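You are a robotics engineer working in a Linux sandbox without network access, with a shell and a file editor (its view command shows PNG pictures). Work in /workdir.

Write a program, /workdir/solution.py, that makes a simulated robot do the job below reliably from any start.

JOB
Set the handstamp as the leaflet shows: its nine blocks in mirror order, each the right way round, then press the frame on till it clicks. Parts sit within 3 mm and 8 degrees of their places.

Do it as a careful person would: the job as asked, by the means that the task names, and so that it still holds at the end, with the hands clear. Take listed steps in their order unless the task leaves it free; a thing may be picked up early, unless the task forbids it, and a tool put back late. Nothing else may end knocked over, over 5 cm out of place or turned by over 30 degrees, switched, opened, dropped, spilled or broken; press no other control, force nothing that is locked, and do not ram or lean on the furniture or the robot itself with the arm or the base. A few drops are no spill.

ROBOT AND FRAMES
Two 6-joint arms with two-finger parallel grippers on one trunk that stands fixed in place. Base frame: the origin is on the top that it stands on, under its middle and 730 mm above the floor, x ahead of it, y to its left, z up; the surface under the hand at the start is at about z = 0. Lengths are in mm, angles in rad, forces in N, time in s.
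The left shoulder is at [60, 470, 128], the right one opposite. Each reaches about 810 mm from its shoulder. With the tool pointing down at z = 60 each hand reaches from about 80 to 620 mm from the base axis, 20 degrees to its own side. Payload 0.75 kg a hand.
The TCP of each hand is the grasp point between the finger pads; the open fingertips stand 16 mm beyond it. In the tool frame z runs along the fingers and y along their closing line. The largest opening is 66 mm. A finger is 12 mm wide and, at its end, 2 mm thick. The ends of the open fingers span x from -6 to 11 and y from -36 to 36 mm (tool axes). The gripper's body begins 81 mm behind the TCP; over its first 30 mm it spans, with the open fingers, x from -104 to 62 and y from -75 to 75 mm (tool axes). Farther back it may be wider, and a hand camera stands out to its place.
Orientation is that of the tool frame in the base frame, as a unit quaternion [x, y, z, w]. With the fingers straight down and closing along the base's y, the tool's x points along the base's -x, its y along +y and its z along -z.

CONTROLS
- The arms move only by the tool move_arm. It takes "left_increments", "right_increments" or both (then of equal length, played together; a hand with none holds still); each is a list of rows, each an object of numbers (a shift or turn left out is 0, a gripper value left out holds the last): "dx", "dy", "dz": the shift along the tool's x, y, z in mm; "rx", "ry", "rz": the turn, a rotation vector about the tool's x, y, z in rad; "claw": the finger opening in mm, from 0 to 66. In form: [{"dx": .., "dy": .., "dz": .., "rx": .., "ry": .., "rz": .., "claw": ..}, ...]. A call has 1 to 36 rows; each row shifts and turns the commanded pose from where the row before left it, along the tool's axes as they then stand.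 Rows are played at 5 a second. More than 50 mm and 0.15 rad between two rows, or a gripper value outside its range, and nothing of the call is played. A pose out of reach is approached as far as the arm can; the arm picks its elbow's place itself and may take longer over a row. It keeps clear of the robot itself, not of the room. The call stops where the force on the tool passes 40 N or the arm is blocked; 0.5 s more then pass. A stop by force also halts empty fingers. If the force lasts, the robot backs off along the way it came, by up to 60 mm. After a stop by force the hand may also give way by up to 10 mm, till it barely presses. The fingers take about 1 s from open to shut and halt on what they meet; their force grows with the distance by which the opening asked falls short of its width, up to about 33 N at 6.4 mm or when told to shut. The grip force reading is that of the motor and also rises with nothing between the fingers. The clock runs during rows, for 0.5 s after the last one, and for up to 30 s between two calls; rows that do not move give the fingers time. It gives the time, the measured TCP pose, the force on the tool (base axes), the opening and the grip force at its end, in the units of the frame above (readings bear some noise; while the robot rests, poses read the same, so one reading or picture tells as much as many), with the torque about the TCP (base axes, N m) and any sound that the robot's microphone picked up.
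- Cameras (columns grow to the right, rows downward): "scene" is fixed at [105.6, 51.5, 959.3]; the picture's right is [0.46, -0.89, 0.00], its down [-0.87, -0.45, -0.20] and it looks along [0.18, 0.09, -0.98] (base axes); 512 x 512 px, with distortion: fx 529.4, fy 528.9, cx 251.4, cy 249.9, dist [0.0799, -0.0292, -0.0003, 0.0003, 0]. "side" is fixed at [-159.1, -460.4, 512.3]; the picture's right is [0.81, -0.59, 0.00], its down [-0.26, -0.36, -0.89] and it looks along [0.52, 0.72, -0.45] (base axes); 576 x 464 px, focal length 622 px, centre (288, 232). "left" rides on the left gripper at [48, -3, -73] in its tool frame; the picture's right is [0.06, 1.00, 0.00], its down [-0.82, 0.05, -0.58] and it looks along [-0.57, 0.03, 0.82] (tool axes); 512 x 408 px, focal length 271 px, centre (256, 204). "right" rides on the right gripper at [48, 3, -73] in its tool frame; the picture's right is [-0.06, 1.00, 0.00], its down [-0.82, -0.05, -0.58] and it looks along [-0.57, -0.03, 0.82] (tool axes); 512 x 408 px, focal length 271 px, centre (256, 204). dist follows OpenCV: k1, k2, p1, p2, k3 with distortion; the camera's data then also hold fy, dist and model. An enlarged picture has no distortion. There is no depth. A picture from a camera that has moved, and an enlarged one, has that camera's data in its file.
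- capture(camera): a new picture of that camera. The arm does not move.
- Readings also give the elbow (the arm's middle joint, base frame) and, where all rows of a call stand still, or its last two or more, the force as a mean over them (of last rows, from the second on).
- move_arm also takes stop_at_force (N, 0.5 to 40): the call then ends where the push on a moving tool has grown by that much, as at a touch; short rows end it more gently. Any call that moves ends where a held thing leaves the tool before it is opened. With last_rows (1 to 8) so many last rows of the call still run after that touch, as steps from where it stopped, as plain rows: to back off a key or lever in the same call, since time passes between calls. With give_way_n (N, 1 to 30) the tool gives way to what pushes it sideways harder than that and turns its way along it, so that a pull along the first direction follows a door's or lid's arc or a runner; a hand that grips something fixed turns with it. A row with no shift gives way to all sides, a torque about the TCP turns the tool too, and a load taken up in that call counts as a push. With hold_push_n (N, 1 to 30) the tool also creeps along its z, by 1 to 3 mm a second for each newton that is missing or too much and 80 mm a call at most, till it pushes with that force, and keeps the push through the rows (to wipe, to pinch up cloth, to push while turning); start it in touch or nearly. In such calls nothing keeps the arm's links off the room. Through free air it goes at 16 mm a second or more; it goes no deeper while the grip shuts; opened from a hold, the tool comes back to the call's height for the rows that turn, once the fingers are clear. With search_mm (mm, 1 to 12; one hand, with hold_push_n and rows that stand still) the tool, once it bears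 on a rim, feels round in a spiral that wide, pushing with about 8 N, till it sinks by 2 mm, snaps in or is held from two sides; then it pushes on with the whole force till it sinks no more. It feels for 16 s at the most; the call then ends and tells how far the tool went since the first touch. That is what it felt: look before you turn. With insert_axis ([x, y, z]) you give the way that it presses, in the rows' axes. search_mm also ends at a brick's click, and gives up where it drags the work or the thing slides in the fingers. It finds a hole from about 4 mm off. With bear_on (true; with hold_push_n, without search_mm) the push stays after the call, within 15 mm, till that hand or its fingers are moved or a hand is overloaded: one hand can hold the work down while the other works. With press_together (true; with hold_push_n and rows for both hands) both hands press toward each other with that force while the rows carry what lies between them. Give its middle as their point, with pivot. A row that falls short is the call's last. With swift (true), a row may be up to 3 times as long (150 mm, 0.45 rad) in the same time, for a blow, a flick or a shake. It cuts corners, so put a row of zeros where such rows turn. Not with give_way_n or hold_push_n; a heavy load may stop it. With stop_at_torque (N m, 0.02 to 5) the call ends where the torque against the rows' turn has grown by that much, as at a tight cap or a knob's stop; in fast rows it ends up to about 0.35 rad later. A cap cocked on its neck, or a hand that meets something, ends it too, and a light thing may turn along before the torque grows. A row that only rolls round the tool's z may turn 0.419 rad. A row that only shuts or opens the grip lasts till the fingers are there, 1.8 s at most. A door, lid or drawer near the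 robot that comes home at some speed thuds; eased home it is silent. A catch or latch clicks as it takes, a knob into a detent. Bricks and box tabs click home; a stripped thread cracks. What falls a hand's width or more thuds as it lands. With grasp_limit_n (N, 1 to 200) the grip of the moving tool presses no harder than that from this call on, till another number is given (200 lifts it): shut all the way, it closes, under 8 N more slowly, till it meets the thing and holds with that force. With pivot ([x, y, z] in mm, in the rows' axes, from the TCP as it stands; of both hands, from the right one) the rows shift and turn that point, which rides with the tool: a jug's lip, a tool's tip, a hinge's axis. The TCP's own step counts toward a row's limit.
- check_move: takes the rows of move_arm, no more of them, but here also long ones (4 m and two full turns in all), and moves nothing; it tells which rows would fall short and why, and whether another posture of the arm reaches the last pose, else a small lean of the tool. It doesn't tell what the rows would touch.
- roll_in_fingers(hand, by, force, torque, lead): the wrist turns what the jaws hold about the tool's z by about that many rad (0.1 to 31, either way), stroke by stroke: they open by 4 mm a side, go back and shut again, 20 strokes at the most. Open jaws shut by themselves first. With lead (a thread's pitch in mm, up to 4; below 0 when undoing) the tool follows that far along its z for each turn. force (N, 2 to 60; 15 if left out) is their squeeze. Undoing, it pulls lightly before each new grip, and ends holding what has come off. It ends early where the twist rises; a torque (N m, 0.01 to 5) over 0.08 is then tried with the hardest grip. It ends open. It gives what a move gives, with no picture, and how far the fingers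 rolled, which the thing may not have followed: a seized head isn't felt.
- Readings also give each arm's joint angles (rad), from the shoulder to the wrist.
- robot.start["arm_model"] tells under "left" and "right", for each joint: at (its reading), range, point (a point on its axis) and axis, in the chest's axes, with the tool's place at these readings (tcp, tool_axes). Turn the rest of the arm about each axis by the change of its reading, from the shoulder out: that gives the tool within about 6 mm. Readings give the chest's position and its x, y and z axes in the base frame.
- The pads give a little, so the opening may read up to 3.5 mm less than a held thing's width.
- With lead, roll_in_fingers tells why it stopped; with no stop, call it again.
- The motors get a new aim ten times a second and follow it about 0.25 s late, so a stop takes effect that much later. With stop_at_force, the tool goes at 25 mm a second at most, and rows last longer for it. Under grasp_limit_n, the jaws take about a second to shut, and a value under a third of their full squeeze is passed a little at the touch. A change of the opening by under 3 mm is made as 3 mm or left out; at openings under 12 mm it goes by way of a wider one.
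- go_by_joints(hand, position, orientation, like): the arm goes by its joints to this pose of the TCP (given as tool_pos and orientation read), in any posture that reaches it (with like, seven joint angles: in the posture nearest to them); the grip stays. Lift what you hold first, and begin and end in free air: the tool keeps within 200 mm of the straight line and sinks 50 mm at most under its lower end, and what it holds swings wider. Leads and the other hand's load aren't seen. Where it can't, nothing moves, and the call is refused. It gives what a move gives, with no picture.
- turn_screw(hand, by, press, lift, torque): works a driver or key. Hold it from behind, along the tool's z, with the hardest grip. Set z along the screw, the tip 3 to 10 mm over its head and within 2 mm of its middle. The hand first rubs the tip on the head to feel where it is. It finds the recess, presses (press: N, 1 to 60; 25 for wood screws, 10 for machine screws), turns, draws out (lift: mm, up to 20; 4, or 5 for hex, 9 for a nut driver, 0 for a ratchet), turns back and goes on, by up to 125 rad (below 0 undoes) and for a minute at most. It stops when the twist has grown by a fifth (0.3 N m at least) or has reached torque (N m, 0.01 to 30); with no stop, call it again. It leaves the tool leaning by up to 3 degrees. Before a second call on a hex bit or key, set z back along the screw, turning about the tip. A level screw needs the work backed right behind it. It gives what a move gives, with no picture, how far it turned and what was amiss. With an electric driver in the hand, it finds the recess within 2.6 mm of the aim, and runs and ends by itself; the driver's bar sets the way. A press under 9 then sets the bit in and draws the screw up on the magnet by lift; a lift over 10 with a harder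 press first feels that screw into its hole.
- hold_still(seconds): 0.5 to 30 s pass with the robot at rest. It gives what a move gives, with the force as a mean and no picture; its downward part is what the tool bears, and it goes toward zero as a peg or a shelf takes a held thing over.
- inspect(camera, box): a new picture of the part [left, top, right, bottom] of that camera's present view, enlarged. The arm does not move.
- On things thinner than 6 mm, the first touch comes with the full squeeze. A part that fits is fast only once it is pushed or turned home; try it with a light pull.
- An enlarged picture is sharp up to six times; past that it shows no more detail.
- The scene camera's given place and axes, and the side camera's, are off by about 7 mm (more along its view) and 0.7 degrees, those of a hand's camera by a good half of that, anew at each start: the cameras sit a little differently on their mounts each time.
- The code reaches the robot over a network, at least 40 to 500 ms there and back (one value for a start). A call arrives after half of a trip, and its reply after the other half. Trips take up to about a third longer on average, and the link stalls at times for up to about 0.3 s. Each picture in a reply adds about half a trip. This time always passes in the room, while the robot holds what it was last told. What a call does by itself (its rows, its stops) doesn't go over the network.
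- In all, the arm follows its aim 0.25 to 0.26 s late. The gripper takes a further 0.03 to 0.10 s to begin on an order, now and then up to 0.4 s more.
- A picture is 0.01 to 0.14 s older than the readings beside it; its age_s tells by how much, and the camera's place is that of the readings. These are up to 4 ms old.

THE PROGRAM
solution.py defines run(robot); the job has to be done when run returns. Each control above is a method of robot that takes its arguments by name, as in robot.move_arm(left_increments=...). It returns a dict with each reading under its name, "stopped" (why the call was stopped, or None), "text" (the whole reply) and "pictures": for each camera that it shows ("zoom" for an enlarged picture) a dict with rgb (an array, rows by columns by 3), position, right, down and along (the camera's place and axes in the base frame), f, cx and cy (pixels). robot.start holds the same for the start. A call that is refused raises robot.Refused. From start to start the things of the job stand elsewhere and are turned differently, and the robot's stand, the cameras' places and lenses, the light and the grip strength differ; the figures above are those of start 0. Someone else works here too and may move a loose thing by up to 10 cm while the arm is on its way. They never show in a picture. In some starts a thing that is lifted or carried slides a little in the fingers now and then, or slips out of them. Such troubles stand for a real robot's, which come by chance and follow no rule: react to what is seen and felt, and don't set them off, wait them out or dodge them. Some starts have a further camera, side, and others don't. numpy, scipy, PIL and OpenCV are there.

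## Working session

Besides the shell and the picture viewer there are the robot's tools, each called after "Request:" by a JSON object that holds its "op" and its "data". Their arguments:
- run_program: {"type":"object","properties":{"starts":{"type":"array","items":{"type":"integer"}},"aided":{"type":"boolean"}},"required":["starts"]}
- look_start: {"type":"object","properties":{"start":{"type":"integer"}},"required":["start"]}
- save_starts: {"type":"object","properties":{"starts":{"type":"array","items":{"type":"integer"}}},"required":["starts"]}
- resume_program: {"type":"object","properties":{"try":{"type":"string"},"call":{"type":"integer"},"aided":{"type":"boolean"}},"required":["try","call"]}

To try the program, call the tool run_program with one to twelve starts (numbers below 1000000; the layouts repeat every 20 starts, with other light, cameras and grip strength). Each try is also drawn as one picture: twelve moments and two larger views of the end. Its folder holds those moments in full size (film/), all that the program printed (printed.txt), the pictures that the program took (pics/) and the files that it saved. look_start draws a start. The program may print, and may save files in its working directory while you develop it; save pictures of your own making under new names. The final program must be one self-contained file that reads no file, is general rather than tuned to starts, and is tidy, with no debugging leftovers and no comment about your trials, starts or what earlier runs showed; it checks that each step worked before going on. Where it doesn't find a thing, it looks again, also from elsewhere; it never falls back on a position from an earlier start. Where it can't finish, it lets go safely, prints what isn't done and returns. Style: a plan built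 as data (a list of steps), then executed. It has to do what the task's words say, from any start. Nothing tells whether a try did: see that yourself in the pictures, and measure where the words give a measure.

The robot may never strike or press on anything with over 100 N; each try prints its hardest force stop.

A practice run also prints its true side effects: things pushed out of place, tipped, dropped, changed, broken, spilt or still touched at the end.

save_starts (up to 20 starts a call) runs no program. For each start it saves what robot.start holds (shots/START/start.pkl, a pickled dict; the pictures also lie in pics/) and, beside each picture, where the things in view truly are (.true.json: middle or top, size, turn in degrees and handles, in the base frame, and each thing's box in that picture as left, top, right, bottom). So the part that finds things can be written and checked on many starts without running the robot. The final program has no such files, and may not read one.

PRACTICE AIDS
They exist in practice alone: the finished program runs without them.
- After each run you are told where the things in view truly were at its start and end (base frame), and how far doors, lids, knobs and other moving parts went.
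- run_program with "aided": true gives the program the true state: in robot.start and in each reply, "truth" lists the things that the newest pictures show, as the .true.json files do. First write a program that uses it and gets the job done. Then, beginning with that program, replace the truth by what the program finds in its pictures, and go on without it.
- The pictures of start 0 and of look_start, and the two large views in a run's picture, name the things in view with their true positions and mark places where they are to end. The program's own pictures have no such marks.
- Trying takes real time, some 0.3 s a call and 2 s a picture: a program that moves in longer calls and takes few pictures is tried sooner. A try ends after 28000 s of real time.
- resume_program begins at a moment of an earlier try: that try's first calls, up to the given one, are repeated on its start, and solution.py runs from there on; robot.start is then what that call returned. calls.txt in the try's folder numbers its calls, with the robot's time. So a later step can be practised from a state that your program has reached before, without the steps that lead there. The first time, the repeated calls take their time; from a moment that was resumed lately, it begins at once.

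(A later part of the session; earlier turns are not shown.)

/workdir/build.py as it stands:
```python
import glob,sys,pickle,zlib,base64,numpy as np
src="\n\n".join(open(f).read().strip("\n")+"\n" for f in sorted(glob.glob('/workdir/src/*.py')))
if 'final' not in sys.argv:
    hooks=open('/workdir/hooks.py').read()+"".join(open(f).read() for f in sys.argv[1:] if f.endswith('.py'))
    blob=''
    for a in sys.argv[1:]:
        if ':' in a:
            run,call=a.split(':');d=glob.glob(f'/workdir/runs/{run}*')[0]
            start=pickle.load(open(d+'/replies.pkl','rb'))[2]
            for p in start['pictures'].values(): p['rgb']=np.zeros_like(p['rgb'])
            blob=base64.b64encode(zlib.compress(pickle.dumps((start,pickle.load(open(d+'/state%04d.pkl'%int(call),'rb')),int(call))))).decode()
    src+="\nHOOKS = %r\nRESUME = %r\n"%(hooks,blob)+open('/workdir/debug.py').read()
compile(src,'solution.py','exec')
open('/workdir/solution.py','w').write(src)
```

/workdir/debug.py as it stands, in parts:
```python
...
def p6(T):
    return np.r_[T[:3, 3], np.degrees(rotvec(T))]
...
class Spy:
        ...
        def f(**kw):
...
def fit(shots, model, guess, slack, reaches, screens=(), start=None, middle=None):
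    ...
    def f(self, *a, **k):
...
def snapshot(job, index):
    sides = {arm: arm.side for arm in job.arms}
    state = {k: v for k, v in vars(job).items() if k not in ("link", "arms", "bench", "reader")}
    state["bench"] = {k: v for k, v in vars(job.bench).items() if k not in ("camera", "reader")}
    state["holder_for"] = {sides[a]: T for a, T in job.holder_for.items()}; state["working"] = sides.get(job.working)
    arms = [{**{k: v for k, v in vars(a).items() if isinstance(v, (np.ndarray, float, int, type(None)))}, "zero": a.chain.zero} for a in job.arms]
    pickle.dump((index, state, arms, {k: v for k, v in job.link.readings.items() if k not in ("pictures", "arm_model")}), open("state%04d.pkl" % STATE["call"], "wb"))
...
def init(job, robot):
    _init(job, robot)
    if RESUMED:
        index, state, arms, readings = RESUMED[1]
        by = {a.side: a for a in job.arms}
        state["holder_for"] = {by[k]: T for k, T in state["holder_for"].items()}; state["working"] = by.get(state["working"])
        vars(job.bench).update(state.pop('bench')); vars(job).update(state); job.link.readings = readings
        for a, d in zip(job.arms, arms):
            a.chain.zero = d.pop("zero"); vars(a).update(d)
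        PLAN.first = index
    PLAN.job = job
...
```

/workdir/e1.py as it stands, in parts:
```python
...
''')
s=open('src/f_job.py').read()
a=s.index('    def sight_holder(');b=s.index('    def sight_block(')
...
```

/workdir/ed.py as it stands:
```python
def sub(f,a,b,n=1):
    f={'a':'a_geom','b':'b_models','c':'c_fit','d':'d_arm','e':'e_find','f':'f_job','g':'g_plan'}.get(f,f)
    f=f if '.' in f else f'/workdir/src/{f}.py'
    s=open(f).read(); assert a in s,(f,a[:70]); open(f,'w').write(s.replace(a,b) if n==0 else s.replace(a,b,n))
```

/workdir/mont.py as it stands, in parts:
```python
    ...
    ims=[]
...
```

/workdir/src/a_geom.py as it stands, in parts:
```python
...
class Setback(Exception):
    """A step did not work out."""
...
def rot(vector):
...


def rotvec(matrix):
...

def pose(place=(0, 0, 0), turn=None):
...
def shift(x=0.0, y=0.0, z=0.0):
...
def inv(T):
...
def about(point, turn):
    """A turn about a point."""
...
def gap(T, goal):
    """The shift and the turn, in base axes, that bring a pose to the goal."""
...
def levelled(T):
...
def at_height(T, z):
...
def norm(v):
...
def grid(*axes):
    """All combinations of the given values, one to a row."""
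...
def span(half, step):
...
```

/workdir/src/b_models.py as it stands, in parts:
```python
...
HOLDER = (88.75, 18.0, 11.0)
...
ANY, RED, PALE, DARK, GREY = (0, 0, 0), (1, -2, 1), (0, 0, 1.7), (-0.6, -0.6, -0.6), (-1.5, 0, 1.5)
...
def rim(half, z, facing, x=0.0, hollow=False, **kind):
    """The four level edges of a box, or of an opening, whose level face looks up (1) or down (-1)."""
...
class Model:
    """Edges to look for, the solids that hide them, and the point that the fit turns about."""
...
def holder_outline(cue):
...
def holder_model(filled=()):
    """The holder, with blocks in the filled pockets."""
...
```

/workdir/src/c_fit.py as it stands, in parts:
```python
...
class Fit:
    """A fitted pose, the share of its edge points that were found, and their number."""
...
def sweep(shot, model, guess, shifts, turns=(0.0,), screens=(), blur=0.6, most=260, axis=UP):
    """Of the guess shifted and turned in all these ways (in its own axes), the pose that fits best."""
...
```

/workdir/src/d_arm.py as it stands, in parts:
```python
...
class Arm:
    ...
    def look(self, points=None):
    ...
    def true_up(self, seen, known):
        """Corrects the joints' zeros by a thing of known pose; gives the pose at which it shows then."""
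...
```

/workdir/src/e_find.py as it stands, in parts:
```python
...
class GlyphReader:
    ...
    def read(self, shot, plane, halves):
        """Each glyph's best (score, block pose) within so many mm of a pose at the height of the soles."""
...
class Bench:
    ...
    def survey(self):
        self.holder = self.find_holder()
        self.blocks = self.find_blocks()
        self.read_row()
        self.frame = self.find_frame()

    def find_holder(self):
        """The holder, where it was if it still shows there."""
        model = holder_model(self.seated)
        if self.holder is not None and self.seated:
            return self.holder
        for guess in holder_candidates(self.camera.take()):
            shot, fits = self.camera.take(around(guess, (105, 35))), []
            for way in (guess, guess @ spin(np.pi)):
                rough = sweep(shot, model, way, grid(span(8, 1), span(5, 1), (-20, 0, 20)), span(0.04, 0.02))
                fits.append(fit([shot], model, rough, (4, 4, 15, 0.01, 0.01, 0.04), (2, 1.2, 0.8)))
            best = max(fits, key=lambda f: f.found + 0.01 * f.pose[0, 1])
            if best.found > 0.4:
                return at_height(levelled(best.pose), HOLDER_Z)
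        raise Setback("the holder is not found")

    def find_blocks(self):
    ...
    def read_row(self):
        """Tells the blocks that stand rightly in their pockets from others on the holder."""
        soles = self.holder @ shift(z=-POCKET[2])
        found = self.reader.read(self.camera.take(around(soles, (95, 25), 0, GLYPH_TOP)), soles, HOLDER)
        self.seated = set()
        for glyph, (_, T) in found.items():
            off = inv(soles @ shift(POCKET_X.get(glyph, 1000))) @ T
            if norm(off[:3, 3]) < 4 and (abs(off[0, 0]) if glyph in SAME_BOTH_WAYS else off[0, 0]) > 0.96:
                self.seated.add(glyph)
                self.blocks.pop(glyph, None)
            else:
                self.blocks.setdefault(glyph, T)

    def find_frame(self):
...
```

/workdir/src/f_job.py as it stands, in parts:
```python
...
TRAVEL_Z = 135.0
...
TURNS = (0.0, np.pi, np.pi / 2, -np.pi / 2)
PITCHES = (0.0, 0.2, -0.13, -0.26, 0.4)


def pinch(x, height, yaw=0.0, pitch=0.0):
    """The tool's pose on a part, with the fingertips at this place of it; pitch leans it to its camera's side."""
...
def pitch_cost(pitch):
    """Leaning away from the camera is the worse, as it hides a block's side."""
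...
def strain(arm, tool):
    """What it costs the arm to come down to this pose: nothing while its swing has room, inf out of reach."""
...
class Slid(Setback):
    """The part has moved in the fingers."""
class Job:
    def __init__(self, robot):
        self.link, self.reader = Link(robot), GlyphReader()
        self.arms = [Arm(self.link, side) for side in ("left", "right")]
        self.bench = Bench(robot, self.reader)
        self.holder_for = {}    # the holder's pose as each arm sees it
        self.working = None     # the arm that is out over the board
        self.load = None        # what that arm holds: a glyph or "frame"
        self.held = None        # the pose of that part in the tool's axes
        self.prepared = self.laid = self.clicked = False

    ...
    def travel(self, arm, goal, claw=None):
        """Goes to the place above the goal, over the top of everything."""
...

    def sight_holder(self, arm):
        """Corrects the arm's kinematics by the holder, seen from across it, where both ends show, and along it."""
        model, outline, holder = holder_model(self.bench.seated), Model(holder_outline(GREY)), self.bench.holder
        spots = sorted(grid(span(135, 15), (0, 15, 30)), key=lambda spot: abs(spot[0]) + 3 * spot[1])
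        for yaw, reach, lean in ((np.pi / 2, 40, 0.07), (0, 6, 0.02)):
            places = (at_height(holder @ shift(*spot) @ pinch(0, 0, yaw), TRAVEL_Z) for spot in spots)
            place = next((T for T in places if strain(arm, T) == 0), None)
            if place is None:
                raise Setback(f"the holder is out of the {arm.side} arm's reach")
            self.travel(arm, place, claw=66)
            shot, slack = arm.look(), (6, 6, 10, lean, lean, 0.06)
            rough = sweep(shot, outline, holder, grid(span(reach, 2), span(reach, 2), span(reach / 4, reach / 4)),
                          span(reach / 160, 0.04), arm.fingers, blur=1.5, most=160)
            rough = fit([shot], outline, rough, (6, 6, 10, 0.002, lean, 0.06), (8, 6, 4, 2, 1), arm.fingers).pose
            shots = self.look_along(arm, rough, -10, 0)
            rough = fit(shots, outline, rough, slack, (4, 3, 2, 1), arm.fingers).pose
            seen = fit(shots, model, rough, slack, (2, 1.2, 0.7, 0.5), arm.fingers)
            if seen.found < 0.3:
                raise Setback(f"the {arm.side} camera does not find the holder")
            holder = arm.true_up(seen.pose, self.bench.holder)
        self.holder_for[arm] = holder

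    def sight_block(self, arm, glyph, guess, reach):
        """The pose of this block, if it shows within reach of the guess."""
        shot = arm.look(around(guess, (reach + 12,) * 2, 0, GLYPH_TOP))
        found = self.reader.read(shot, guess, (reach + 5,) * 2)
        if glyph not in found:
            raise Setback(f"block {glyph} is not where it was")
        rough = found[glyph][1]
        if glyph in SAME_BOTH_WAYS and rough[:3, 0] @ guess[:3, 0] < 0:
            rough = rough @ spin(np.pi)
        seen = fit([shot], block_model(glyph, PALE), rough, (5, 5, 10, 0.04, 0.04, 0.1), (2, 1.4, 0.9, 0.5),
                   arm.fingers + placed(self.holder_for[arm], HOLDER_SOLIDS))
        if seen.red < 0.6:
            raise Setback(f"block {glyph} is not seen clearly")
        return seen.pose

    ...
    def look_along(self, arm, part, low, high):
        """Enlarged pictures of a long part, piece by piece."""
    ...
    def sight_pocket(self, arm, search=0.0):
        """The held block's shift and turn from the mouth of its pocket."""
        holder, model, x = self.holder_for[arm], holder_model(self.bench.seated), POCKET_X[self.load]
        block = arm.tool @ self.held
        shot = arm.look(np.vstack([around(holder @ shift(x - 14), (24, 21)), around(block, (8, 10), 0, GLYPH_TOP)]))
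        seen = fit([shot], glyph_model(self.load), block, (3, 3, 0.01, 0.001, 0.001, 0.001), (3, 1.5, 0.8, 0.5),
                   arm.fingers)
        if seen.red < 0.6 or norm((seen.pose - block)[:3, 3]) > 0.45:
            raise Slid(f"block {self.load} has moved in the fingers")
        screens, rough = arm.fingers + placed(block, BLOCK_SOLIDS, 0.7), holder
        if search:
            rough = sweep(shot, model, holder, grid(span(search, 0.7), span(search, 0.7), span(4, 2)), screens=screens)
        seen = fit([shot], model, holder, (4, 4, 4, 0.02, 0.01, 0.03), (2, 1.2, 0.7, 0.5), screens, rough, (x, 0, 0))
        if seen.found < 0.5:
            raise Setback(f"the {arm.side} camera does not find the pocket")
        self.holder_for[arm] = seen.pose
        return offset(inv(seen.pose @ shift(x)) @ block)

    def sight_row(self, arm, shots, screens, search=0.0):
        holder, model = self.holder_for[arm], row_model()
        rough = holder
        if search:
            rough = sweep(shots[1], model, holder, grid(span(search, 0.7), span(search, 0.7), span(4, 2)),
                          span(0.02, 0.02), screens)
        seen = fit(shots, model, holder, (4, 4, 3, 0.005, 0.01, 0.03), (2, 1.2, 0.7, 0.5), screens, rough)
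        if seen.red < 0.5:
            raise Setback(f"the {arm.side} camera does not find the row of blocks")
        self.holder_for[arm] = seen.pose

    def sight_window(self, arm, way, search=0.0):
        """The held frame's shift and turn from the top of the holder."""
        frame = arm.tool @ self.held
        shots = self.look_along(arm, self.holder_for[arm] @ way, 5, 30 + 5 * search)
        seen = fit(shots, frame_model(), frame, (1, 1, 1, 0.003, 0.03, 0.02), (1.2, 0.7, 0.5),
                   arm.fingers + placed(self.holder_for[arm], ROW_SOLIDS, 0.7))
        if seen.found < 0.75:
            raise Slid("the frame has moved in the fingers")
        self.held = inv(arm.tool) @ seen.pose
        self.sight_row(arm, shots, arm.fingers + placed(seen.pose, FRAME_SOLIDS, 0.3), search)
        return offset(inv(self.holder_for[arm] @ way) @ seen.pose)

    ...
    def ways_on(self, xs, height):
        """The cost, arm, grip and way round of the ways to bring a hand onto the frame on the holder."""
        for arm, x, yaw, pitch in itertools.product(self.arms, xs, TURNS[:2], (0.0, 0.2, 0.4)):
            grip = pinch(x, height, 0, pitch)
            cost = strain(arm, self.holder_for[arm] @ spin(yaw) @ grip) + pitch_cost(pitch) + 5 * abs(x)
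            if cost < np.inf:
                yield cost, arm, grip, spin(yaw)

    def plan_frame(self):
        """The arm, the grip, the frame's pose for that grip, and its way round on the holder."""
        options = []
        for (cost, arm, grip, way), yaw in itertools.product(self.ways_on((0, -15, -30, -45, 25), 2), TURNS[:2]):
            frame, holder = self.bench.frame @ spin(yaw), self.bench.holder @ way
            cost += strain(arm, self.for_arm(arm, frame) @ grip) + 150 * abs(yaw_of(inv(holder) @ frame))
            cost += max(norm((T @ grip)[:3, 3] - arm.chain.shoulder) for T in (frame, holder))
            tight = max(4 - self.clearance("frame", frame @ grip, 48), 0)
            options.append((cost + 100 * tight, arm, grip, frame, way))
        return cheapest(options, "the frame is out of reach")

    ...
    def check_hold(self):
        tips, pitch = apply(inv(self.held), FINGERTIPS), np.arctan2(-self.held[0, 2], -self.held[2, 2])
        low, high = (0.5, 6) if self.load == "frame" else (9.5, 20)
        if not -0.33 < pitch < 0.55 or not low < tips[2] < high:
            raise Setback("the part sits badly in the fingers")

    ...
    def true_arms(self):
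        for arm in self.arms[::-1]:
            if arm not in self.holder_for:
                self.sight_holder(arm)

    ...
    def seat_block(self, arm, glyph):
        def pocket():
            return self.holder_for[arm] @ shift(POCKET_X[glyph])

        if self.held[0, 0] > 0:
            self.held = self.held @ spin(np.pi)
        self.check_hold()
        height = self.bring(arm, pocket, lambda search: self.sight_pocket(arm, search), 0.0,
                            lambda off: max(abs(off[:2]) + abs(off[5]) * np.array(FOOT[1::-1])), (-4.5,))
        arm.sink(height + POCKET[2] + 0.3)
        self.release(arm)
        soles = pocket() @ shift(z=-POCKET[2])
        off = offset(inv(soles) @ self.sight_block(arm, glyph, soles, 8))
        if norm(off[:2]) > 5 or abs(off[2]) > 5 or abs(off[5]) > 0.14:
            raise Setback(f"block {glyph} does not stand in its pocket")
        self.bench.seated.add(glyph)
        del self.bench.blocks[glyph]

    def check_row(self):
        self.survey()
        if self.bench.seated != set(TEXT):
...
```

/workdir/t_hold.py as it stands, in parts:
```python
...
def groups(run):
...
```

```bash
cd /workdir && time python3 t_hold.py 0 13 19 25 4 6; python3 mont.py v/a.png 4 400 runs/020_start13/f0038.jpg runs/020_start13/f0039.jpg runs/020_start13/f0040.jpg runs/020_start13/f0041.jpg runs/020_start13/f0043.jpg runs/020_start13/f0044.jpg runs/020_start13/f0045.jpg runs/020_start13/f0046.jpg runs/020_start19/f0035.jpg runs/020_start19/f0036.jpg runs/020_start19/f0037.jpg runs/020_start19/f0038.jpg
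```

```text
0 r X [-9.8 -3.5  0.5  2.4  1.5  4.3] 0.88(2.4) 0.46(6.8) 0.65(11.6) 0.66(11.7) 0.66(11.7) t0.6
0 r - [-9.9 -4.4  1.3  1.7 -0.8  4.5] 0.89(-1.1) 0.91(-0.2) 0.95(1.7) 0.91(-0.4) 0.90(-0.2) t0.5
0 l X [-7.  -8.7  3.7 -7.1 -1.4  3.7] 0.90(-7.1) 0.90(-7.1) 0.69(-4.1) 0.38(-2.1) 0.33(2.9) t0.6
0 l - [-4.  -9.3  5.2 -1.9 -2.4  3.6] 0.93(-5.5) 0.93(-5.1) 0.93(-4.4) 0.94(-3.0) 0.94(-1.9) t0.5
13 r X [ 2.4 -1.3  2.7 -2.8  0.1 -2.6] 0.66(-0.1) 0.95(-2.8) 0.95(-2.8) 0.95(-2.8) 0.69(7.5) t0.6
13 r - [ 3.1 -2.5  2.7  2.  -1.1 -2.4] 0.93(1.3) 0.93(2.0) 0.93(2.3) 0.93(1.4) 0.73(1.5) t0.5
13 l X [ 6.6  4.4 -1.2  2.6  1.9  1.4] 0.75(2.6) 0.74(6.6) 0.72(6.8) 0.72(6.9) 0.72(7.0) t0.6
13 l - [ 8.4  3.5  2.9  3.2 -1.2  0.7] 0.90(2.7) 0.90(2.9) 0.90(3.2) 0.90(3.5) 0.90(3.8) t0.5
19 r X [10.  -0.1  2.6 -3.8 -1.1  0.9] 0.68(-0.7) 0.91(-3.8) 0.91(-3.8) 0.71(-0.3) 0.70(7.7) t0.6
19 r - [ 9.5 -1.1  3.4  1.1 -1.7  1.3] 0.97(1.1) 0.94(2.2) 0.94(2.3) 0.93(2.5) 0.92(2.6) t0.5
19 l X [ 4.7 -7.1  2.   1.4 -1.8  3.6] 0.66(5.3) 0.66(5.4) 0.66(5.4) 0.67(5.4) 0.67(1.4) t0.6
19 l - [ 5.4 -2.   9.6 -3.  -4.   3.8] 0.91(-3.0) 0.91(-2.9) 0.91(-2.8) 0.91(-2.7) 0.91(-2.6) t0.6
25 r X [ 7.   2.9  1.5 -1.2 -2.   0.5] 0.67(1.2) 0.69(1.8) 0.92(-1.3) 0.92(-1.2) 0.70(1.6) t0.6
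25 r - [ 7.2  2.8  0.7  3.5 -2.6  0.5] 0.94(2.0) 0.95(2.1) 0.94(3.3) 0.95(3.5) 0.95(3.6) t0.5
25 l X [-4.  -6.7  4.8 -5.1 -1.1 -1.7] 0.83(-3.9) 0.91(-5.1) 0.71(-1.5) 0.44(0.9) 0.51(4.4) t0.6
25 l - [-1.4 -6.9  5.2 -1.6 -2.6 -1.4] 0.95(-3.5) 0.95(-3.1) 0.95(-2.7) 0.96(-1.6) 0.95(0.4) t0.5
4 r X [ 3.1  9.6 -5.2  3.1 -2.   2.2] 0.72(8.4) 0.64(5.2) 0.72(8.5) 0.94(3.0) 0.94(3.1) t0.6
4 r - [ 3.6  8.6 -6.3  5.3 -3.4  2.6] 0.90(6.0) 0.89(2.6) 0.90(6.2) 0.88(3.5) 0.90(5.3) t0.5
4 l X [-4.4  4.7 -0.6  0.4  1.5 -0.9] 0.60(-4.5) 0.73(-0.6) 0.97(0.4) 0.97(0.5) 0.70(3.9) t0.6
4 l - [-2.8  5.1 -0.7  2.4  0.3 -0.8] 0.95(1.6) 0.95(1.8) 0.95(2.0) 0.95(2.2) 0.95(2.4) t0.6
6 r X [-4.9 -1.8  2.8 -0.9  1.2  2.5] 0.70(-1.3) 0.72(2.0) 0.93(-1.0) 0.93(-0.9) 0.68(2.2) t0.6
6 r - [-4.4 -1.9  2.4  3.7  0.3  2.5] 0.95(3.7) 0.94(4.2) 0.94(4.2) 0.94(4.4) 0.94(4.4) t0.5
6 l X [-1.1 -1.1  3.6 -2.5 -0.4  2.1] 0.67(0.1) 0.70(0.4) 0.91(-2.5) 0.72(0.5) 0.67(0.3) t0.6
6 l - [ 0.6 -1.3  2.9 -1.  -2.1  2.1] 0.94(-1.0) 0.93(-0.1) 0.93(0.3) 0.93(1.0) 0.93(1.9) t0.6
real	0m37.577s
user	0m38.950s
sys	0m1.413s
```

View /workdir/v/a.png

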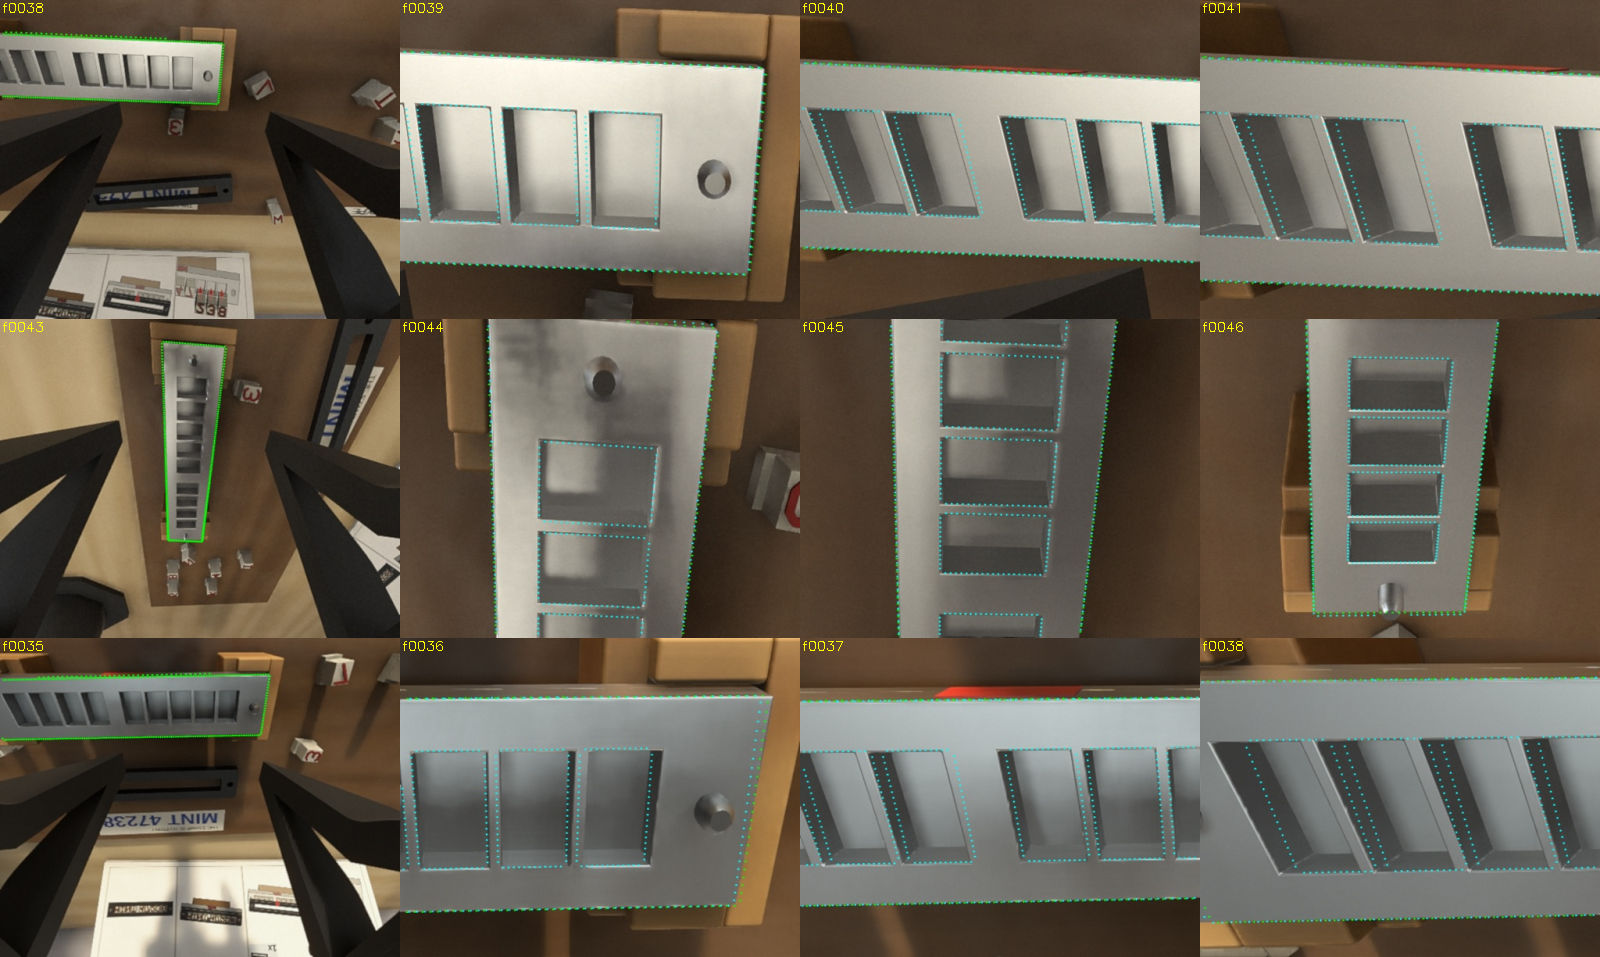

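```bash
cd /workdir && cat > t_hold2.py <<'E'
import sys
run_list=sys.argv[1:];sys.argv=sys.argv[:1]
exec(open('t_hold.py').read())
top=Model([rim(HOLDER,0,1,step=1.5,cue=GREY,crease=0.3)])
for run in run_list:
  for arm,S,H,true in groups('020_start'+run):
    across=abs((inv(H)@arm.tool)[0,0])<.5
    if not across: continue
    r=sweep(S[0],o,H,grid(span(40,2),span(40,2),(-10,0,10)),span(.24,.04),arm.fingers,blur=1.5,most=160)
    t0=time.time()
    r=fit(S[:1],o,r,(6,6,10,1e-4,.07,.06),(8,6,4,2,1),arm.fingers).pose
    Fs=[]
    for roll in span(.15,.025):
        g=r@about((0,0,0),(roll,0,0))
        g=fit(S[1:],top,g,(6,6,10,1e-4,.05,.06),(4,2,1),arm.fingers).pose
        Fs.append(fit(S[1:],m,g,(6,6,10,.02,.03,.06),(2,1.2,.7,.5),arm.fingers))
    F=max(Fs,key=lambda F:F.found)
    print(run,arm.side[0],p6(inv(true)@F.pose).round(1),' '.join('%.2f(%.0f)'%(F.found,p6(inv(true)@F.pose)[3]) for F in Fs),'t%.1f'%(time.time()-t0),flush=True)
E
python3 t_hold2.py 0 13 19 25 4 6
```

```text
0 r [-9.6 -3.7  1.3  1.7  1.   4.1] 0.45(-8) 0.45(-6) 0.45(-5) 0.48(-3) 0.72(1) 0.72(1) 0.96(2) 0.96(2) 0.96(2) 0.96(2) 0.70(6) 0.71(6) 0.70(6) t1.4
0 l [-7.  -8.7  3.7 -7.1 -1.4  3.7] 0.74(-4) 0.90(-7) 0.90(-7) 0.90(-7) 0.68(-4) 0.69(-4) 0.70(-4) 0.69(-4) 0.56(-3) 0.61(-3) 0.59(-1) 0.60(-1) 0.54(7) t1.4
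13 r [ 2.4 -1.3  2.7 -2.8  0.1 -2.6] 0.71(-3) 0.61(-1) 0.84(-2) 0.70(0) 0.95(-3) 0.95(-3) 0.95(-3) 0.95(-3) 0.95(-3) 0.95(-3) 0.67(4) 0.69(8) 0.69(8) t1.4
13 l [ 7.1  4.3 -1.1  3.5 -0.7  0.7] 0.53(-6) 0.55(-5) 0.55(-3) 0.93(3) 0.94(3) 0.94(3) 0.94(4) 0.94(4) 0.94(4) 0.93(4) 0.94(4) 0.72(7) 0.72(7) t1.5
19 r [10.  -0.1  2.6 -3.7 -1.1  0.9] 0.69(-5) 0.61(-2) 0.64(-1) 0.86(-3) 0.91(-4) 0.91(-4) 0.91(-4) 0.72(-0) 0.71(-0) 0.71(-0) 0.70(-0) 0.70(-0) 0.69(8) t1.5
19 l [ 4.6 -7.8  5.7 -4.1 -2.6  3.3] 0.73(-4) 0.73(-4) 0.97(-4) 0.97(-4) 0.97(-4) 0.97(-4) 0.68(0) 0.67(2) 0.67(5) 0.67(5) 0.67(2) 0.65(2) 0.61(7) t1.6
25 r [ 7.   2.9  1.5 -1.3 -2.   0.5] 0.33(-6) 0.38(-4) 0.62(1) 0.68(1) 0.69(1) 0.92(-1) 0.92(-1) 0.92(-1) 0.92(-1) 0.71(2) 0.70(2) 0.69(2) 0.69(2) t1.3
25 l [-4.  -6.7  4.8 -5.  -1.1 -1.7] 0.63(-4) 0.77(-3) 0.83(-4) 0.90(-5) 0.91(-5) 0.83(-4) 0.71(-1) 0.71(-1) 0.70(-1) 0.70(-1) 0.70(-1) 0.70(-1) 0.59(3) t1.7
4 r [ 3.1  9.6 -5.2  3.1 -2.   2.2] 0.41(0) 0.35(-4) 0.71(3) 0.72(3) 0.65(4) 0.64(5) 0.75(8) 0.94(3) 0.94(3) 0.94(3) 0.94(3) 0.94(3) 0.94(3) t1.8
4 l [-4.4  4.7 -0.6  0.4  1.5 -0.9] 0.46(-7) 0.57(-5) 0.55(-5) 0.59(-5) 0.56(-3) 0.73(-1) 0.97(0) 0.97(0) 0.97(1) 0.70(4) 0.70(4) 0.67(4) 0.69(13) t1.8
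6 r [-4.9 -1.8  2.9 -0.9  1.3  2.5] 0.44(-4) 0.45(-4) 0.71(-1) 0.65(1) 0.71(2) 0.89(-1) 0.93(-1) 0.93(-1) 0.88(-0) 0.66(2) 0.66(2) 0.68(2) 0.67(2) t1.7
6 l [-1.1 -1.1  3.6 -2.5 -0.4  2.1] 0.48(-4) 0.67(-0) 0.67(0) 0.69(0) 0.70(0) 0.91(-2) 0.91(-2) 0.91(-2) 0.72(1) 0.66(1) 0.67(1) 0.90(-2) 0.68(0) t1.5
```

```bash
cd /workdir && cat ed.py && cat > e2.py <<'E'
from ed import sub
import re
s=open('src/f_job.py').read()
a=s.index('    def sight_holder(self, arm):');b=s.index('    def sight_block(')
s=s[:a]+'''    def fit_holder(self, arm, guess, reach, rolls):
        """Finds the holder by its outline, then fits its pockets too, beginning at each of these rolls."""
        outline, model = holder_outline(GREY), holder_model(self.bench.seated)
        shot, fits = arm.look(), []
        rough = sweep(shot, Model(outline), guess, grid(span(reach, 2), span(reach, 2), span(reach / 4, reach / 4)),
                      span(reach / 160, 0.04), arm.fingers, blur=1.5, most=160)
        rough = fit([shot], Model(outline), rough, (6, 6, 10, 1e-4, 0.06, 0.06), (8, 6, 4, 2, 1), arm.fingers).pose
        shots = self.look_along(arm, rough, -10, 0)
        for roll in rolls:
            start = fit(shots, Model(outline[:1]), rough @ pose(turn=rot((roll, 0, 0))),
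                        (6, 6, 10, 1e-4, 0.05, 0.06), (4, 2, 1), arm.fingers).pose
            fits.append(fit(shots, model, start, (6, 6, 10, 0.03, 0.03, 0.06), (2, 1.2, 0.7, 0.5), arm.fingers))
        best = max(f.found for f in fits)
        return next(f for f in fits if f.found > best - 0.05)

    def sight_holder(self, arm):
        """Corrects the arm's kinematics by the holder, seen first from across it and then along it."""
        holder = self.bench.holder
        spots = sorted(grid(span(135, 15), (0, 15, 30)), key=lambda spot: abs(spot[0]) + 3 * spot[1])
        for yaw, reach, rolls in ((np.pi / 2, 40, span(0.15, 0.025)), (0, 8, (0, 0.04, -0.04, 0.08, -0.08))):
            places = (at_height(holder @ shift(*spot) @ pinch(0, 0, yaw), TRAVEL_Z) for spot in spots)
            for place in [T for T in places if strain(arm, T) == 0][:12:4]:
                self.travel(arm, place, claw=66)
                seen = self.fit_holder(arm, holder, reach, rolls)
                if seen.found > 0.8:
                    break
            else:
                raise Setback(f"the {arm.side} camera does not find the holder")
            # From across, the holder's roll shows too poorly to be of use.
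            roll = rotvec(inv(levelled(seen.pose)) @ seen.pose)[0] * bool(yaw)
            holder = arm.true_up(seen.pose @ pose(turn=rot((-roll, 0, 0))), self.bench.holder)
        self.holder_for[arm] = holder
        self.trued[arm] = self.bench.holder

'''+s[b:]
open('src/f_job.py','w').write(s)
sub('f','''        self.working = None     # the arm''','''        self.trued = {}         # the holder's pose on the bench when each arm last found it
        self.working = None     # the arm''')
sub('f','''            if arm not in self.holder_for:
''','''            if arm not in self.trued or norm((self.trued[arm] - self.bench.holder)[:3]) > 3:
''')
sub('f','''        seen = fit([shot], model, holder, (4, 4, 4, 0.02, 0.01, 0.03), (2, 1.2, 0.7, 0.5), screens, rough, (x, 0, 0))
        if seen.found < 0.5:
            raise''','''        seen = Fit(holder)
        for start in [rough, holder] + [holder @ shift(*s) for s in grid(span(6, 2), [0], (0, 3, -3))]:
            other = fit([shot], model, holder, (4, 4, 4, 0.02, 0.01, 0.03), (2, 1.2, 0.7, 0.5), screens, start, (x, 0, 0))
            seen = other if other.found > seen.found else seen
            if seen.found > 0.78:
                break
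        if seen.found < 0.62:
            self.trued.pop(arm)
            raise''')
sub('f','''        if seen.red < 0.5:
            raise Setback(f"the {arm.side} camera does not find the row''','''        if seen.red < 0.5:
            self.trued.pop(arm)
            raise Setback(f"the {arm.side} camera does not find the row''')
sub('f','''        if seen.found < 0.75:
            raise Slid("the frame''','''        if seen.found < 0.75 or norm(gap(frame, seen.pose)[3:]) > 0.03:
            raise Slid("the frame''')
sub('f','''pitch_cost(pitch) + 5 * abs(x)''','''pitch_cost(pitch) + 5 * abs(x - xs[0])''')
sub('f','''self.ways_on((0, -15, -30, -45, 25), 2), TURNS[:2]):''','''self.ways_on(FRAME_GRIPS, 2), TURNS[:2]):''')
sub('f','''PITCHES = (0.0, 0.2, -0.13, -0.26, 0.4)
''','''PITCHES = (0.0, 0.2, -0.13, -0.26, 0.4)
FRAME_GRIPS = (-34, -42, -50, -26, 0, 25)   # best is where the camera looks straight down on the window's end
''')
sub('f','''(0.5, 6) if self.load''','''(-1, 6) if self.load''')
sub('e','''        self.holder = self.find_holder()
        self.blocks = self.find_blocks()
        self.read_row()
''','''        if not (self.seated and self.read_row()[0]):
            self.holder = self.find_holder()
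        self.seated, strays = self.read_row()
        self.blocks = {glyph: T for glyph, T in {**strays, **self.find_blocks()}.items() if glyph not in self.seated}
''')
sub('e','''        """The holder, where it was if it still shows there."""
        model = holder_model(self.seated)
        if self.holder is not None and self.seated:
            return self.holder
''','''        model = holder_model(self.seated)
''')
sub('e','''        self.seated = set()
        for glyph, (_, T) in found.items():''','''        seated, strays = set(), {}
        for glyph, (_, T) in found.items():''')
sub('e','''                self.seated.add(glyph)
                self.blocks.pop(glyph, None)
            else:
                self.blocks.setdefault(glyph, T)
''','''                seated.add(glyph)
            else:
                strays[glyph] = T
        return seated, strays
''')
E
python3 e2.py && sed -i 's/state\["holder_for"\] = {sides\[a\]: T for a, T in job.holder_for.items()};/state["holder_for"] = {sides[a]: T for a, T in job.holder_for.items()}; state["trued"] = {sides[a]: T for a, T in job.trued.items()};/; s/state\["holder_for"\] = {by\[k\]: T for k, T in state\["holder_for"\].items()};/state["holder_for"] = {by[k]: T for k, T in state["holder_for"].items()}; state["trued"] = {by[k]: T for k, T in state["trued"].items()};/' debug.py && grep -n trued debug.py | cut -c1-80 && echo 'wrap_method(Job, "fit_holder", lambda s, r, arm, g, *a: (STATE.update(fits=[]), "%.2f %s" % (r.found, p6(inv(g) @ r.pose)))[1])' >> hooks.py && python3 build.py && df -h /workdir | tail -1 && du -sh runs/019*
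```

```text
def sub(f,a,b,n=1):
    f={'a':'a_geom','b':'b_models','c':'c_fit','d':'d_arm','e':'e_find','f':'f_job','g':'g_plan'}.get(f,f)
    f=f if '.' in f else f'/workdir/src/{f}.py'
    s=open(f).read(); assert a in s,(f,a[:70]); open(f,'w').write(s.replace(a,b) if n==0 else s.replace(a,b,n))
62:    state["holder_for"] = {sides[a]: T for a, T in job.holder_for.items()}; s
72:        state["holder_for"] = {by[k]: T for k, T in state["holder_for"].items
/dev/vda        252G  3.0G   79G   4% /
275M	runs/019_start4
329M	runs/019_start6
```

Request:
{"op": "run_program", "data": {"starts": [100,101,102,105,107,108], "aided": true}}

```text
start 100: the program ran to its end; ended at 846 s after 644 calls; force stops 0; side effects: none; picture: runs/021_start100/film.png
truly, at the start (base frame, mm): letter m block middle [384.0, 278.0, 23.0], turned 3.0 degrees; letter i block middle [321.0, -3.0, 23.0], turned -73.0 degrees; letter n block middle [274.0, -56.0, 23.0], turned -176.0 degrees; letter t block middle [255.0, 295.0, 23.0], turned -99.0 degrees; figure four block middle [320.0, -115.0, 23.0], turned -79.0 degrees; figure seven block middle [255.0, 240.0, 23.0], turned -84.0 degrees; figure two block middle [334.0, 323.0, 23.0], turned 41.0 degrees; figure three block middle [331.0, 243.0, 23.0], turned -54.0 degrees; figure eight block middle [255.0, -115.0, 23.0], turned -87.0 degrees; retaining frame middle [420.0, 35.0, 15.0], turned -114.0 degrees; type holder middle [270.0, 90.0, 40.0], turned -90.0 degrees; letter k block middle [320.0, -170.0, 23.0], turned -96.0 degrees; figure six block middle [255.0, -170.0, 23.0], turned -83.0 degrees; type board middle [330.0, 90.0, 27.0], turned -90.0 degrees; letter a block middle [255.0, 350.0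, 23.0], turned -76.0 degrees; handstamp leaflet middle [614.0, 106.0, 133.0], turned -93.0 degrees
truly, at the end (base frame, mm): letter m block middle [270.0, 26.0, 64.0], turned -90.0 degrees; letter i block middle [270.0, 41.0, 64.0], turned -90.0 degrees; letter n block middle [270.0, 56.0, 64.0], turned 90.0 degrees; letter t block middle [270.0, 71.0, 64.0], turned -90.0 degrees; figure four block middle [270.0, 94.0, 64.0], turned -90.0 degrees; figure seven block middle [270.0, 109.0, 64.0], turned -90.0 degrees; figure two block middle [270.0, 124.0, 64.0], turned -90.0 degrees; figure three block middle [270.0, 139.0, 64.0], turned -90.0 degrees; figure eight block middle [255.0, -115.0, 23.0], turned -87.0 degrees; retaining frame middle [420.0, 35.0, 15.0], turned -114.0 degrees; letter a block middle [255.0, 350.0, 23.0], turned -76.0 degrees; letter k block middle [320.0, -170.0, 23.0], turned -96.0 degrees; figure six block middle [255.0, -170.0, 23.0], turned -83.0 degrees; type holder middle [270.0, 90.0, 40.0], turned -90.0 degrees; type board middle [330.0, 90.0, 27.0], turned -90.0 degrees
set block M: block M is not found
set block M: block M is not found
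set block M: block M is not found
set block M: block M is not found
set block 8: block 8 is not where it was
find the holder with each hand: the right camera does not find the holder
find the holder with each hand: the right camera does not find the holder
find the holder with each hand: the right camera does not find the holder
find the holder with each hand: the right camera does not find the holder
find the holder with each hand: the right camera does not find the holder
Not done: find the holder with each hand; set block M; set block I; set block N; set block T; set block 4; set block 7; set block 2; set block 3; set block 8; check the row; lay the frame on; press the frame till it clicks; check the stamp with the hands clear

start 101: the program ran to its end; ended at 1375 s after 853 calls; force stops 0; side effects: none; picture: runs/021_start101/film.png
truly, at the start (base frame, mm): letter m block middle [407.0, 123.0, 23.0], turned -130.0 degrees; letter i block middle [336.0, -175.0, 23.0], turned -161.0 degrees; letter n block middle [271.0, -187.0, 23.0], turned -31.0 degrees; letter t block middle [255.0, 145.0, 23.0], turned -99.0 degrees; figure four block middle [322.0, -229.0, 23.0], turned -10.0 degrees; figure seven block middle [279.0, 60.0, 23.0], turned 12.0 degrees; figure two block middle [320.0, 200.0, 23.0], turned -80.0 degrees; figure three block middle [342.0, 52.0, 23.0], turned 175.0 degrees; figure eight block middle [248.0, -245.0, 23.0], turned 171.0 degrees; retaining frame middle [397.0, -133.0, 15.0], turned 94.0 degrees; letter k block middle [320.0, -320.0, 23.0], turned -96.0 degrees; figure six block middle [255.0, -320.0, 23.0], turned -83.0 degrees; type holder middle [270.0, -60.0, 40.0], turned -90.0 degrees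; letter a block middle [255.0, 200.0, 23.0], turned -76.0 degrees; type board middle [330.0, -60.0, 27.0], turned -90.0 degrees; handstamp leaflet middle [589.0, -163.0, 133.0], turned -90.0 degrees
truly, at the end (base frame, mm): letter m block middle [389.0, -255.0, 23.0], turned -90.0 degrees; letter i block middle [264.0, -79.0, 64.0], turned 89.0 degrees; letter n block middle [264.0, -64.0, 64.0], turned -91.0 degrees; letter t block middle [265.0, -49.0, 64.0], turned -91.0 degrees; figure four block middle [265.0, -26.0, 64.0], turned -91.0 degrees; figure seven block middle [276.0, 88.0, 23.0], turned 11.0 degrees; figure two block middle [319.0, 228.0, 23.0], turned -80.0 degrees; figure three block middle [339.0, 79.0, 23.0], turned 174.0 degrees; figure eight block middle [242.0, -217.0, 23.0], turned 170.0 degrees; retaining frame middle [392.0, -107.0, 15.0], turned 93.0 degrees; letter k block middle [313.0, -293.0, 23.0], turned -97.0 degrees; figure six block middle [249.0, -292.0, 23.0], turned -84.0 degrees; letter a block middle [254.0, 229.0, 23.0], turned -77.0 degrees; tasting tray middle [345.0, 785.0, 14.0], turned -90.0 degrees; handstamp leaflet middle [589.0, -163.0, 133.0], turned -90.0 degrees
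set block N: the part is not held as it should be
set block I: the part is not held as it should be
set block 7: the fingers do not get down beside the part
find the holder with each hand: the left camera does not find the holder
find the holder with each hand: the right camera does not find the holder
find the holder with each hand: the right camera does not find the holder
find the holder with each hand: the right camera does not find the holder
set block M: the part does not go into its place
find the holder with each hand: the right camera does not find the holder
Not done: find the holder with each hand; set block M; set block I; set block N; set block T; set block 4; set block 7; set block 2; set block 3; set block 8; check the row; lay the frame on; press the frame till it clicks; check the stamp with the hands clear

start 102: the program ran to its end; ended at 2225 s after 1498 calls; force stops 0; side effects: none; picture: runs/021_start102/film.png
truly, at the start (base frame, mm): letter m block middle [282.0, 252.0, 23.0], turned -74.0 degrees; letter i block middle [257.0, -76.0, 23.0], turned -5.0 degrees; letter n block middle [210.0, -134.0, 23.0], turned 164.0 degrees; letter t block middle [205.0, 245.0, 23.0], turned -99.0 degrees; figure four block middle [270.0, -165.0, 23.0], turned -79.0 degrees; figure seven block middle [200.0, 170.0, 23.0], turned 91.0 degrees; figure two block middle [270.0, 300.0, 23.0], turned -80.0 degrees; figure three block middle [270.0, 190.0, 23.0], turned -8.0 degrees; figure eight block middle [205.0, -165.0, 23.0], turned -87.0 degrees; retaining frame middle [328.0, -31.0, 15.0], turned 90.0 degrees; type holder middle [220.0, 40.0, 40.0], turned -90.0 degrees; letter k block middle [270.0, -220.0, 23.0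], turned -96.0 degrees; handstamp leaflet middle [556.0, -36.0, 133.0], turned -84.0 degrees; type board middle [280.0, 40.0, 27.0], turned -90.0 degrees; letter a block middle [205.0, 300.0, 23.0], turned -76.0 degrees; figure six block middle [205.0, -220.0, 23.0], turned -83.0 degrees
truly, at the end (base frame, mm): letter m block middle [219.0, -26.0, 64.0], turned -90.0 degrees; letter i block middle [220.0, -11.0, 64.0], turned -90.0 degrees; letter n block middle [220.0, 4.0, 64.0], turned 90.0 degrees; letter t block middle [220.0, 19.0, 64.0], turned -90.0 degrees; figure four block middle [219.0, 42.0, 64.0], turned -90.0 degrees; figure seven block middle [318.0, 200.0, 23.0], turned -90.0 degrees; figure two block middle [219.0, 73.0, 64.0], turned -90.0 degrees; figure three block middle [219.0, 88.0, 64.0], turned -90.0 degrees; figure eight block middle [219.0, 103.0, 64.0], turned -90.0 degrees; retaining frame middle [328.0, -32.0, 15.0], turned 90.0 degrees; letter a block middle [205.0, 299.0, 23.0], turned -76.0 degrees; letter k block middle [270.0, -221.0, 23.0], turned -96.0 degrees; figure six block middle [205.0, -221.0, 23.0], turned -83.0 degrees
check the row: the row does not read as it should
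set block N: the part does not go into its place
set block 7: the part does not go into its place
set block 7: the part does not go into its place
set block 7: the part does not go into its place
set block 7: the part does not go into its place
set block 7: the part does not go into its place
Not done: set block 7; set block 2; set block 3; set block 8; check the row; lay the frame on; press the frame till it clicks; check the stamp with the hands clear

start 105: the program ran to its end; ended at 1273 s after 902 calls; force stops 8, the hardest at 47 N; side effects: none; picture: runs/021_start105/film.png
truly, at the start (base frame, mm): letter m block middle [304.0, 256.0, 23.0], turned 26.0 degrees; letter i block middle [270.0, -110.0, 23.0], turned -178.0 degrees; letter n block middle [224.0, -129.0, 23.0], turned 125.0 degrees; letter t block middle [211.0, 258.0, 23.0], turned -32.0 degrees; figure four block middle [298.0, -168.0, 23.0], turned 55.0 degrees; figure seven block middle [221.0, 187.0, 23.0], turned -57.0 degrees; figure two block middle [294.0, 318.0, 23.0], turned -151.0 degrees; figure three block middle [278.0, 92.0, 23.0], turned 171.0 degrees; figure eight block middle [245.0, -183.0, 23.0], turned 31.0 degrees; retaining frame middle [328.0, -42.0, 15.0], turned 89.0 degrees; type holder middle [220.0, 40.0, 40.0], turned -90.0 degrees; type board middle [280.0, 40.0, 27.0], turned -90.0 degrees; handstamp leaflet middle [530.0, -32.0, 133.0], turned -88.0 degrees; letter k block middle [270.0, -220.0, 23.0], turned -96.0 degrees; letter a block middle [205.0, 300.0, 23.0], turned -76.0 degrees; figure six block middle [205.0, -220.0, 23.0], turned -83.0 degrees
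truly, at the end (base frame, mm): letter m block middle [227.0, 13.0, 64.0], turned -91.0 degrees; letter i block middle [227.0, 28.0, 64.0], turned 89.0 degrees; letter n block middle [227.0, 43.0, 64.0], turned 89.0 degrees; letter t block middle [227.0, 58.0, 64.0], turned -91.0 degrees; figure four block middle [228.0, 81.0, 64.0], turned -91.0 degrees; figure seven block middle [228.0, 96.0, 64.0], turned -91.0 degrees; figure two block middle [228.0, 112.0, 64.0], turned -91.0 degrees; figure three block middle [228.0, 127.0, 64.0], turned -91.0 degrees; figure eight block middle [229.0, 141.0, 64.0], turned -91.0 degrees; retaining frame middle [227.0, 77.0, 66.0], turned 89.0 degrees; letter a block middle [215.0, 335.0, 23.0], turned -77.0 degrees; letter k block middle [273.0, -188.0, 23.0], turned -97.0 degrees; figure six block middle [208.0, -186.0, 23.0], turned -84.0 degrees; type holder middle [227.0, 77.0, 40.0], turned -91.0 degrees
check the row: the row does not read as it should
set block 7: the part sits badly in the fingers
The stamp is set and its frame has clicked on.

start 107: the program ran to its end; ended at 750 s after 429 calls; force stops 0; side effects: none; picture: runs/021_start107/film.png
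truly, at the start (base frame, mm): letter m block middle [304.0, 173.0, 23.0], turned 109.0 degrees; letter i block middle [270.0, -160.0, 23.0], turned -178.0 degrees; letter n block middle [205.0, -160.0, 23.0], turned -102.0 degrees; letter t block middle [205.0, 195.0, 23.0], turned -99.0 degrees; figure four block middle [270.0, -215.0, 23.0], turned -79.0 degrees; figure seven block middle [233.0, 142.0, 23.0], turned -1.0 degrees; figure two block middle [257.0, 341.0, 23.0], turned -55.0 degrees; figure three block middle [271.0, 125.0, 23.0], turned -8.0 degrees; figure eight block middle [234.0, -224.0, 23.0], turned -61.0 degrees; retaining frame middle [336.0, -19.0, 15.0], turned -45.0 degrees; type holder middle [220.0, -10.0, 40.0], turned -90.0 degrees; letter k block middle [270.0, -270.0, 23.0], turned -96.0 degrees; type board middle [280.0, -10.0, 27.0], turned -90.0 degrees; figure six block middle [205.0, -270.0, 23.0], turned -83.0 degrees; letter a block middle [205.0, 250.0, 23.0], turned -76.0 degrees; handstamp leaflet middle [554.0, 80.0, 133.0], turned -93.0 degrees
truly, at the end (base frame, mm): letter m block middle [220.0, -74.0, 64.0], turned -90.0 degrees; letter i block middle [220.0, -58.0, 64.0], turned 90.0 degrees; letter n block middle [220.0, -43.0, 64.0], turned 90.0 degrees; letter t block middle [220.0, -28.0, 64.0], turned -90.0 degrees; figure four block middle [220.0, -5.0, 64.0], turned -90.0 degrees; figure seven block middle [220.0, 10.0, 64.0], turned -90.0 degrees; figure two block middle [220.0, 25.0, 64.0], turned -90.0 degrees; figure three block middle [220.0, 41.0, 64.0], turned -90.0 degrees; figure eight block middle [220.0, 56.0, 64.0], turned -90.0 degrees; retaining frame middle [220.0, -9.0, 66.0], turned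 -90.0 degrees; letter k block middle [270.0, -270.0, 23.0], turned -96.0 degrees; figure six block middle [205.0, -270.0, 23.0], turned -83.0 degrees; letter a block middle [205.0, 250.0, 23.0], turned -76.0 degrees; tasting tray middle [295.0, 835.0, 14.0], turned -90.0 degrees
The stamp is set and its frame has clicked on.

start 108: the program ran to its end; ended at 890 s after 583 calls; force stops 0; side effects: none; picture: runs/021_start108/film.png
truly, at the start (base frame, mm): letter m block middle [401.0, 149.0, 23.0], turned 158.0 degrees; letter i block middle [345.0, -176.0, 23.0], turned 18.0 degrees; letter n block middle [255.0, -210.0, 23.0], turned -102.0 degrees; letter t block middle [287.0, 170.0, 23.0], turned 173.0 degrees; figure four block middle [334.0, -254.0, 23.0], turned 136.0 degrees; figure seven block middle [289.0, 57.0, 23.0], turned -149.0 degrees; figure two block middle [311.0, 247.0, 23.0], turned -103.0 degrees; figure three block middle [320.0, 90.0, 23.0], turned -8.0 degrees; figure eight block middle [255.0, -265.0, 23.0], turned -87.0 degrees; retaining frame middle [388.0, -74.0, 15.0], turned -30.0 degrees; type holder middle [270.0, -60.0, 40.0], turned -90.0 degrees; letter a block middle [255.0, 200.0, 23.0], turned -76.0 degrees; type board middle [330.0, -60.0, 27.0], turned -90.0 degrees; figure six block middle [255.0, -320.0, 23.0], turned -83.0 degrees; letter k block middle [320.0, -320.0, 23.0], turned -96.0 degrees; handstamp leaflet middle [621.0, -144.0, 133.0], turned -93.0 degrees
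truly, at the end (base frame, mm): letter m block middle [270.0, -123.0, 64.0], turned -90.0 degrees; letter i block middle [270.0, -108.0, 64.0], turned -89.0 degrees; letter n block middle [270.0, -93.0, 64.0], turned 90.0 degrees; letter t block middle [270.0, -78.0, 64.0], turned -90.0 degrees; figure four block middle [270.0, -55.0, 64.0], turned -90.0 degrees; figure seven block middle [270.0, -40.0, 64.0], turned -90.0 degrees; figure two block middle [270.0, -25.0, 64.0], turned -90.0 degrees; figure three block middle [269.0, -9.0, 64.0], turned -90.0 degrees; figure eight block middle [270.0, 6.0, 64.0], turned -90.0 degrees; retaining frame middle [270.0, -59.0, 66.0], turned -90.0 degrees; letter k block middle [320.0, -320.0, 23.0], turned -96.0 degrees; figure six block middle [255.0, -320.0, 23.0], turned -83.0 degrees; letter a block middle [255.0, 200.0, 23.0], turned -76.0 degrees
set block M: the part is not held as it should be
The stamp is set and its frame has clicked on.
```

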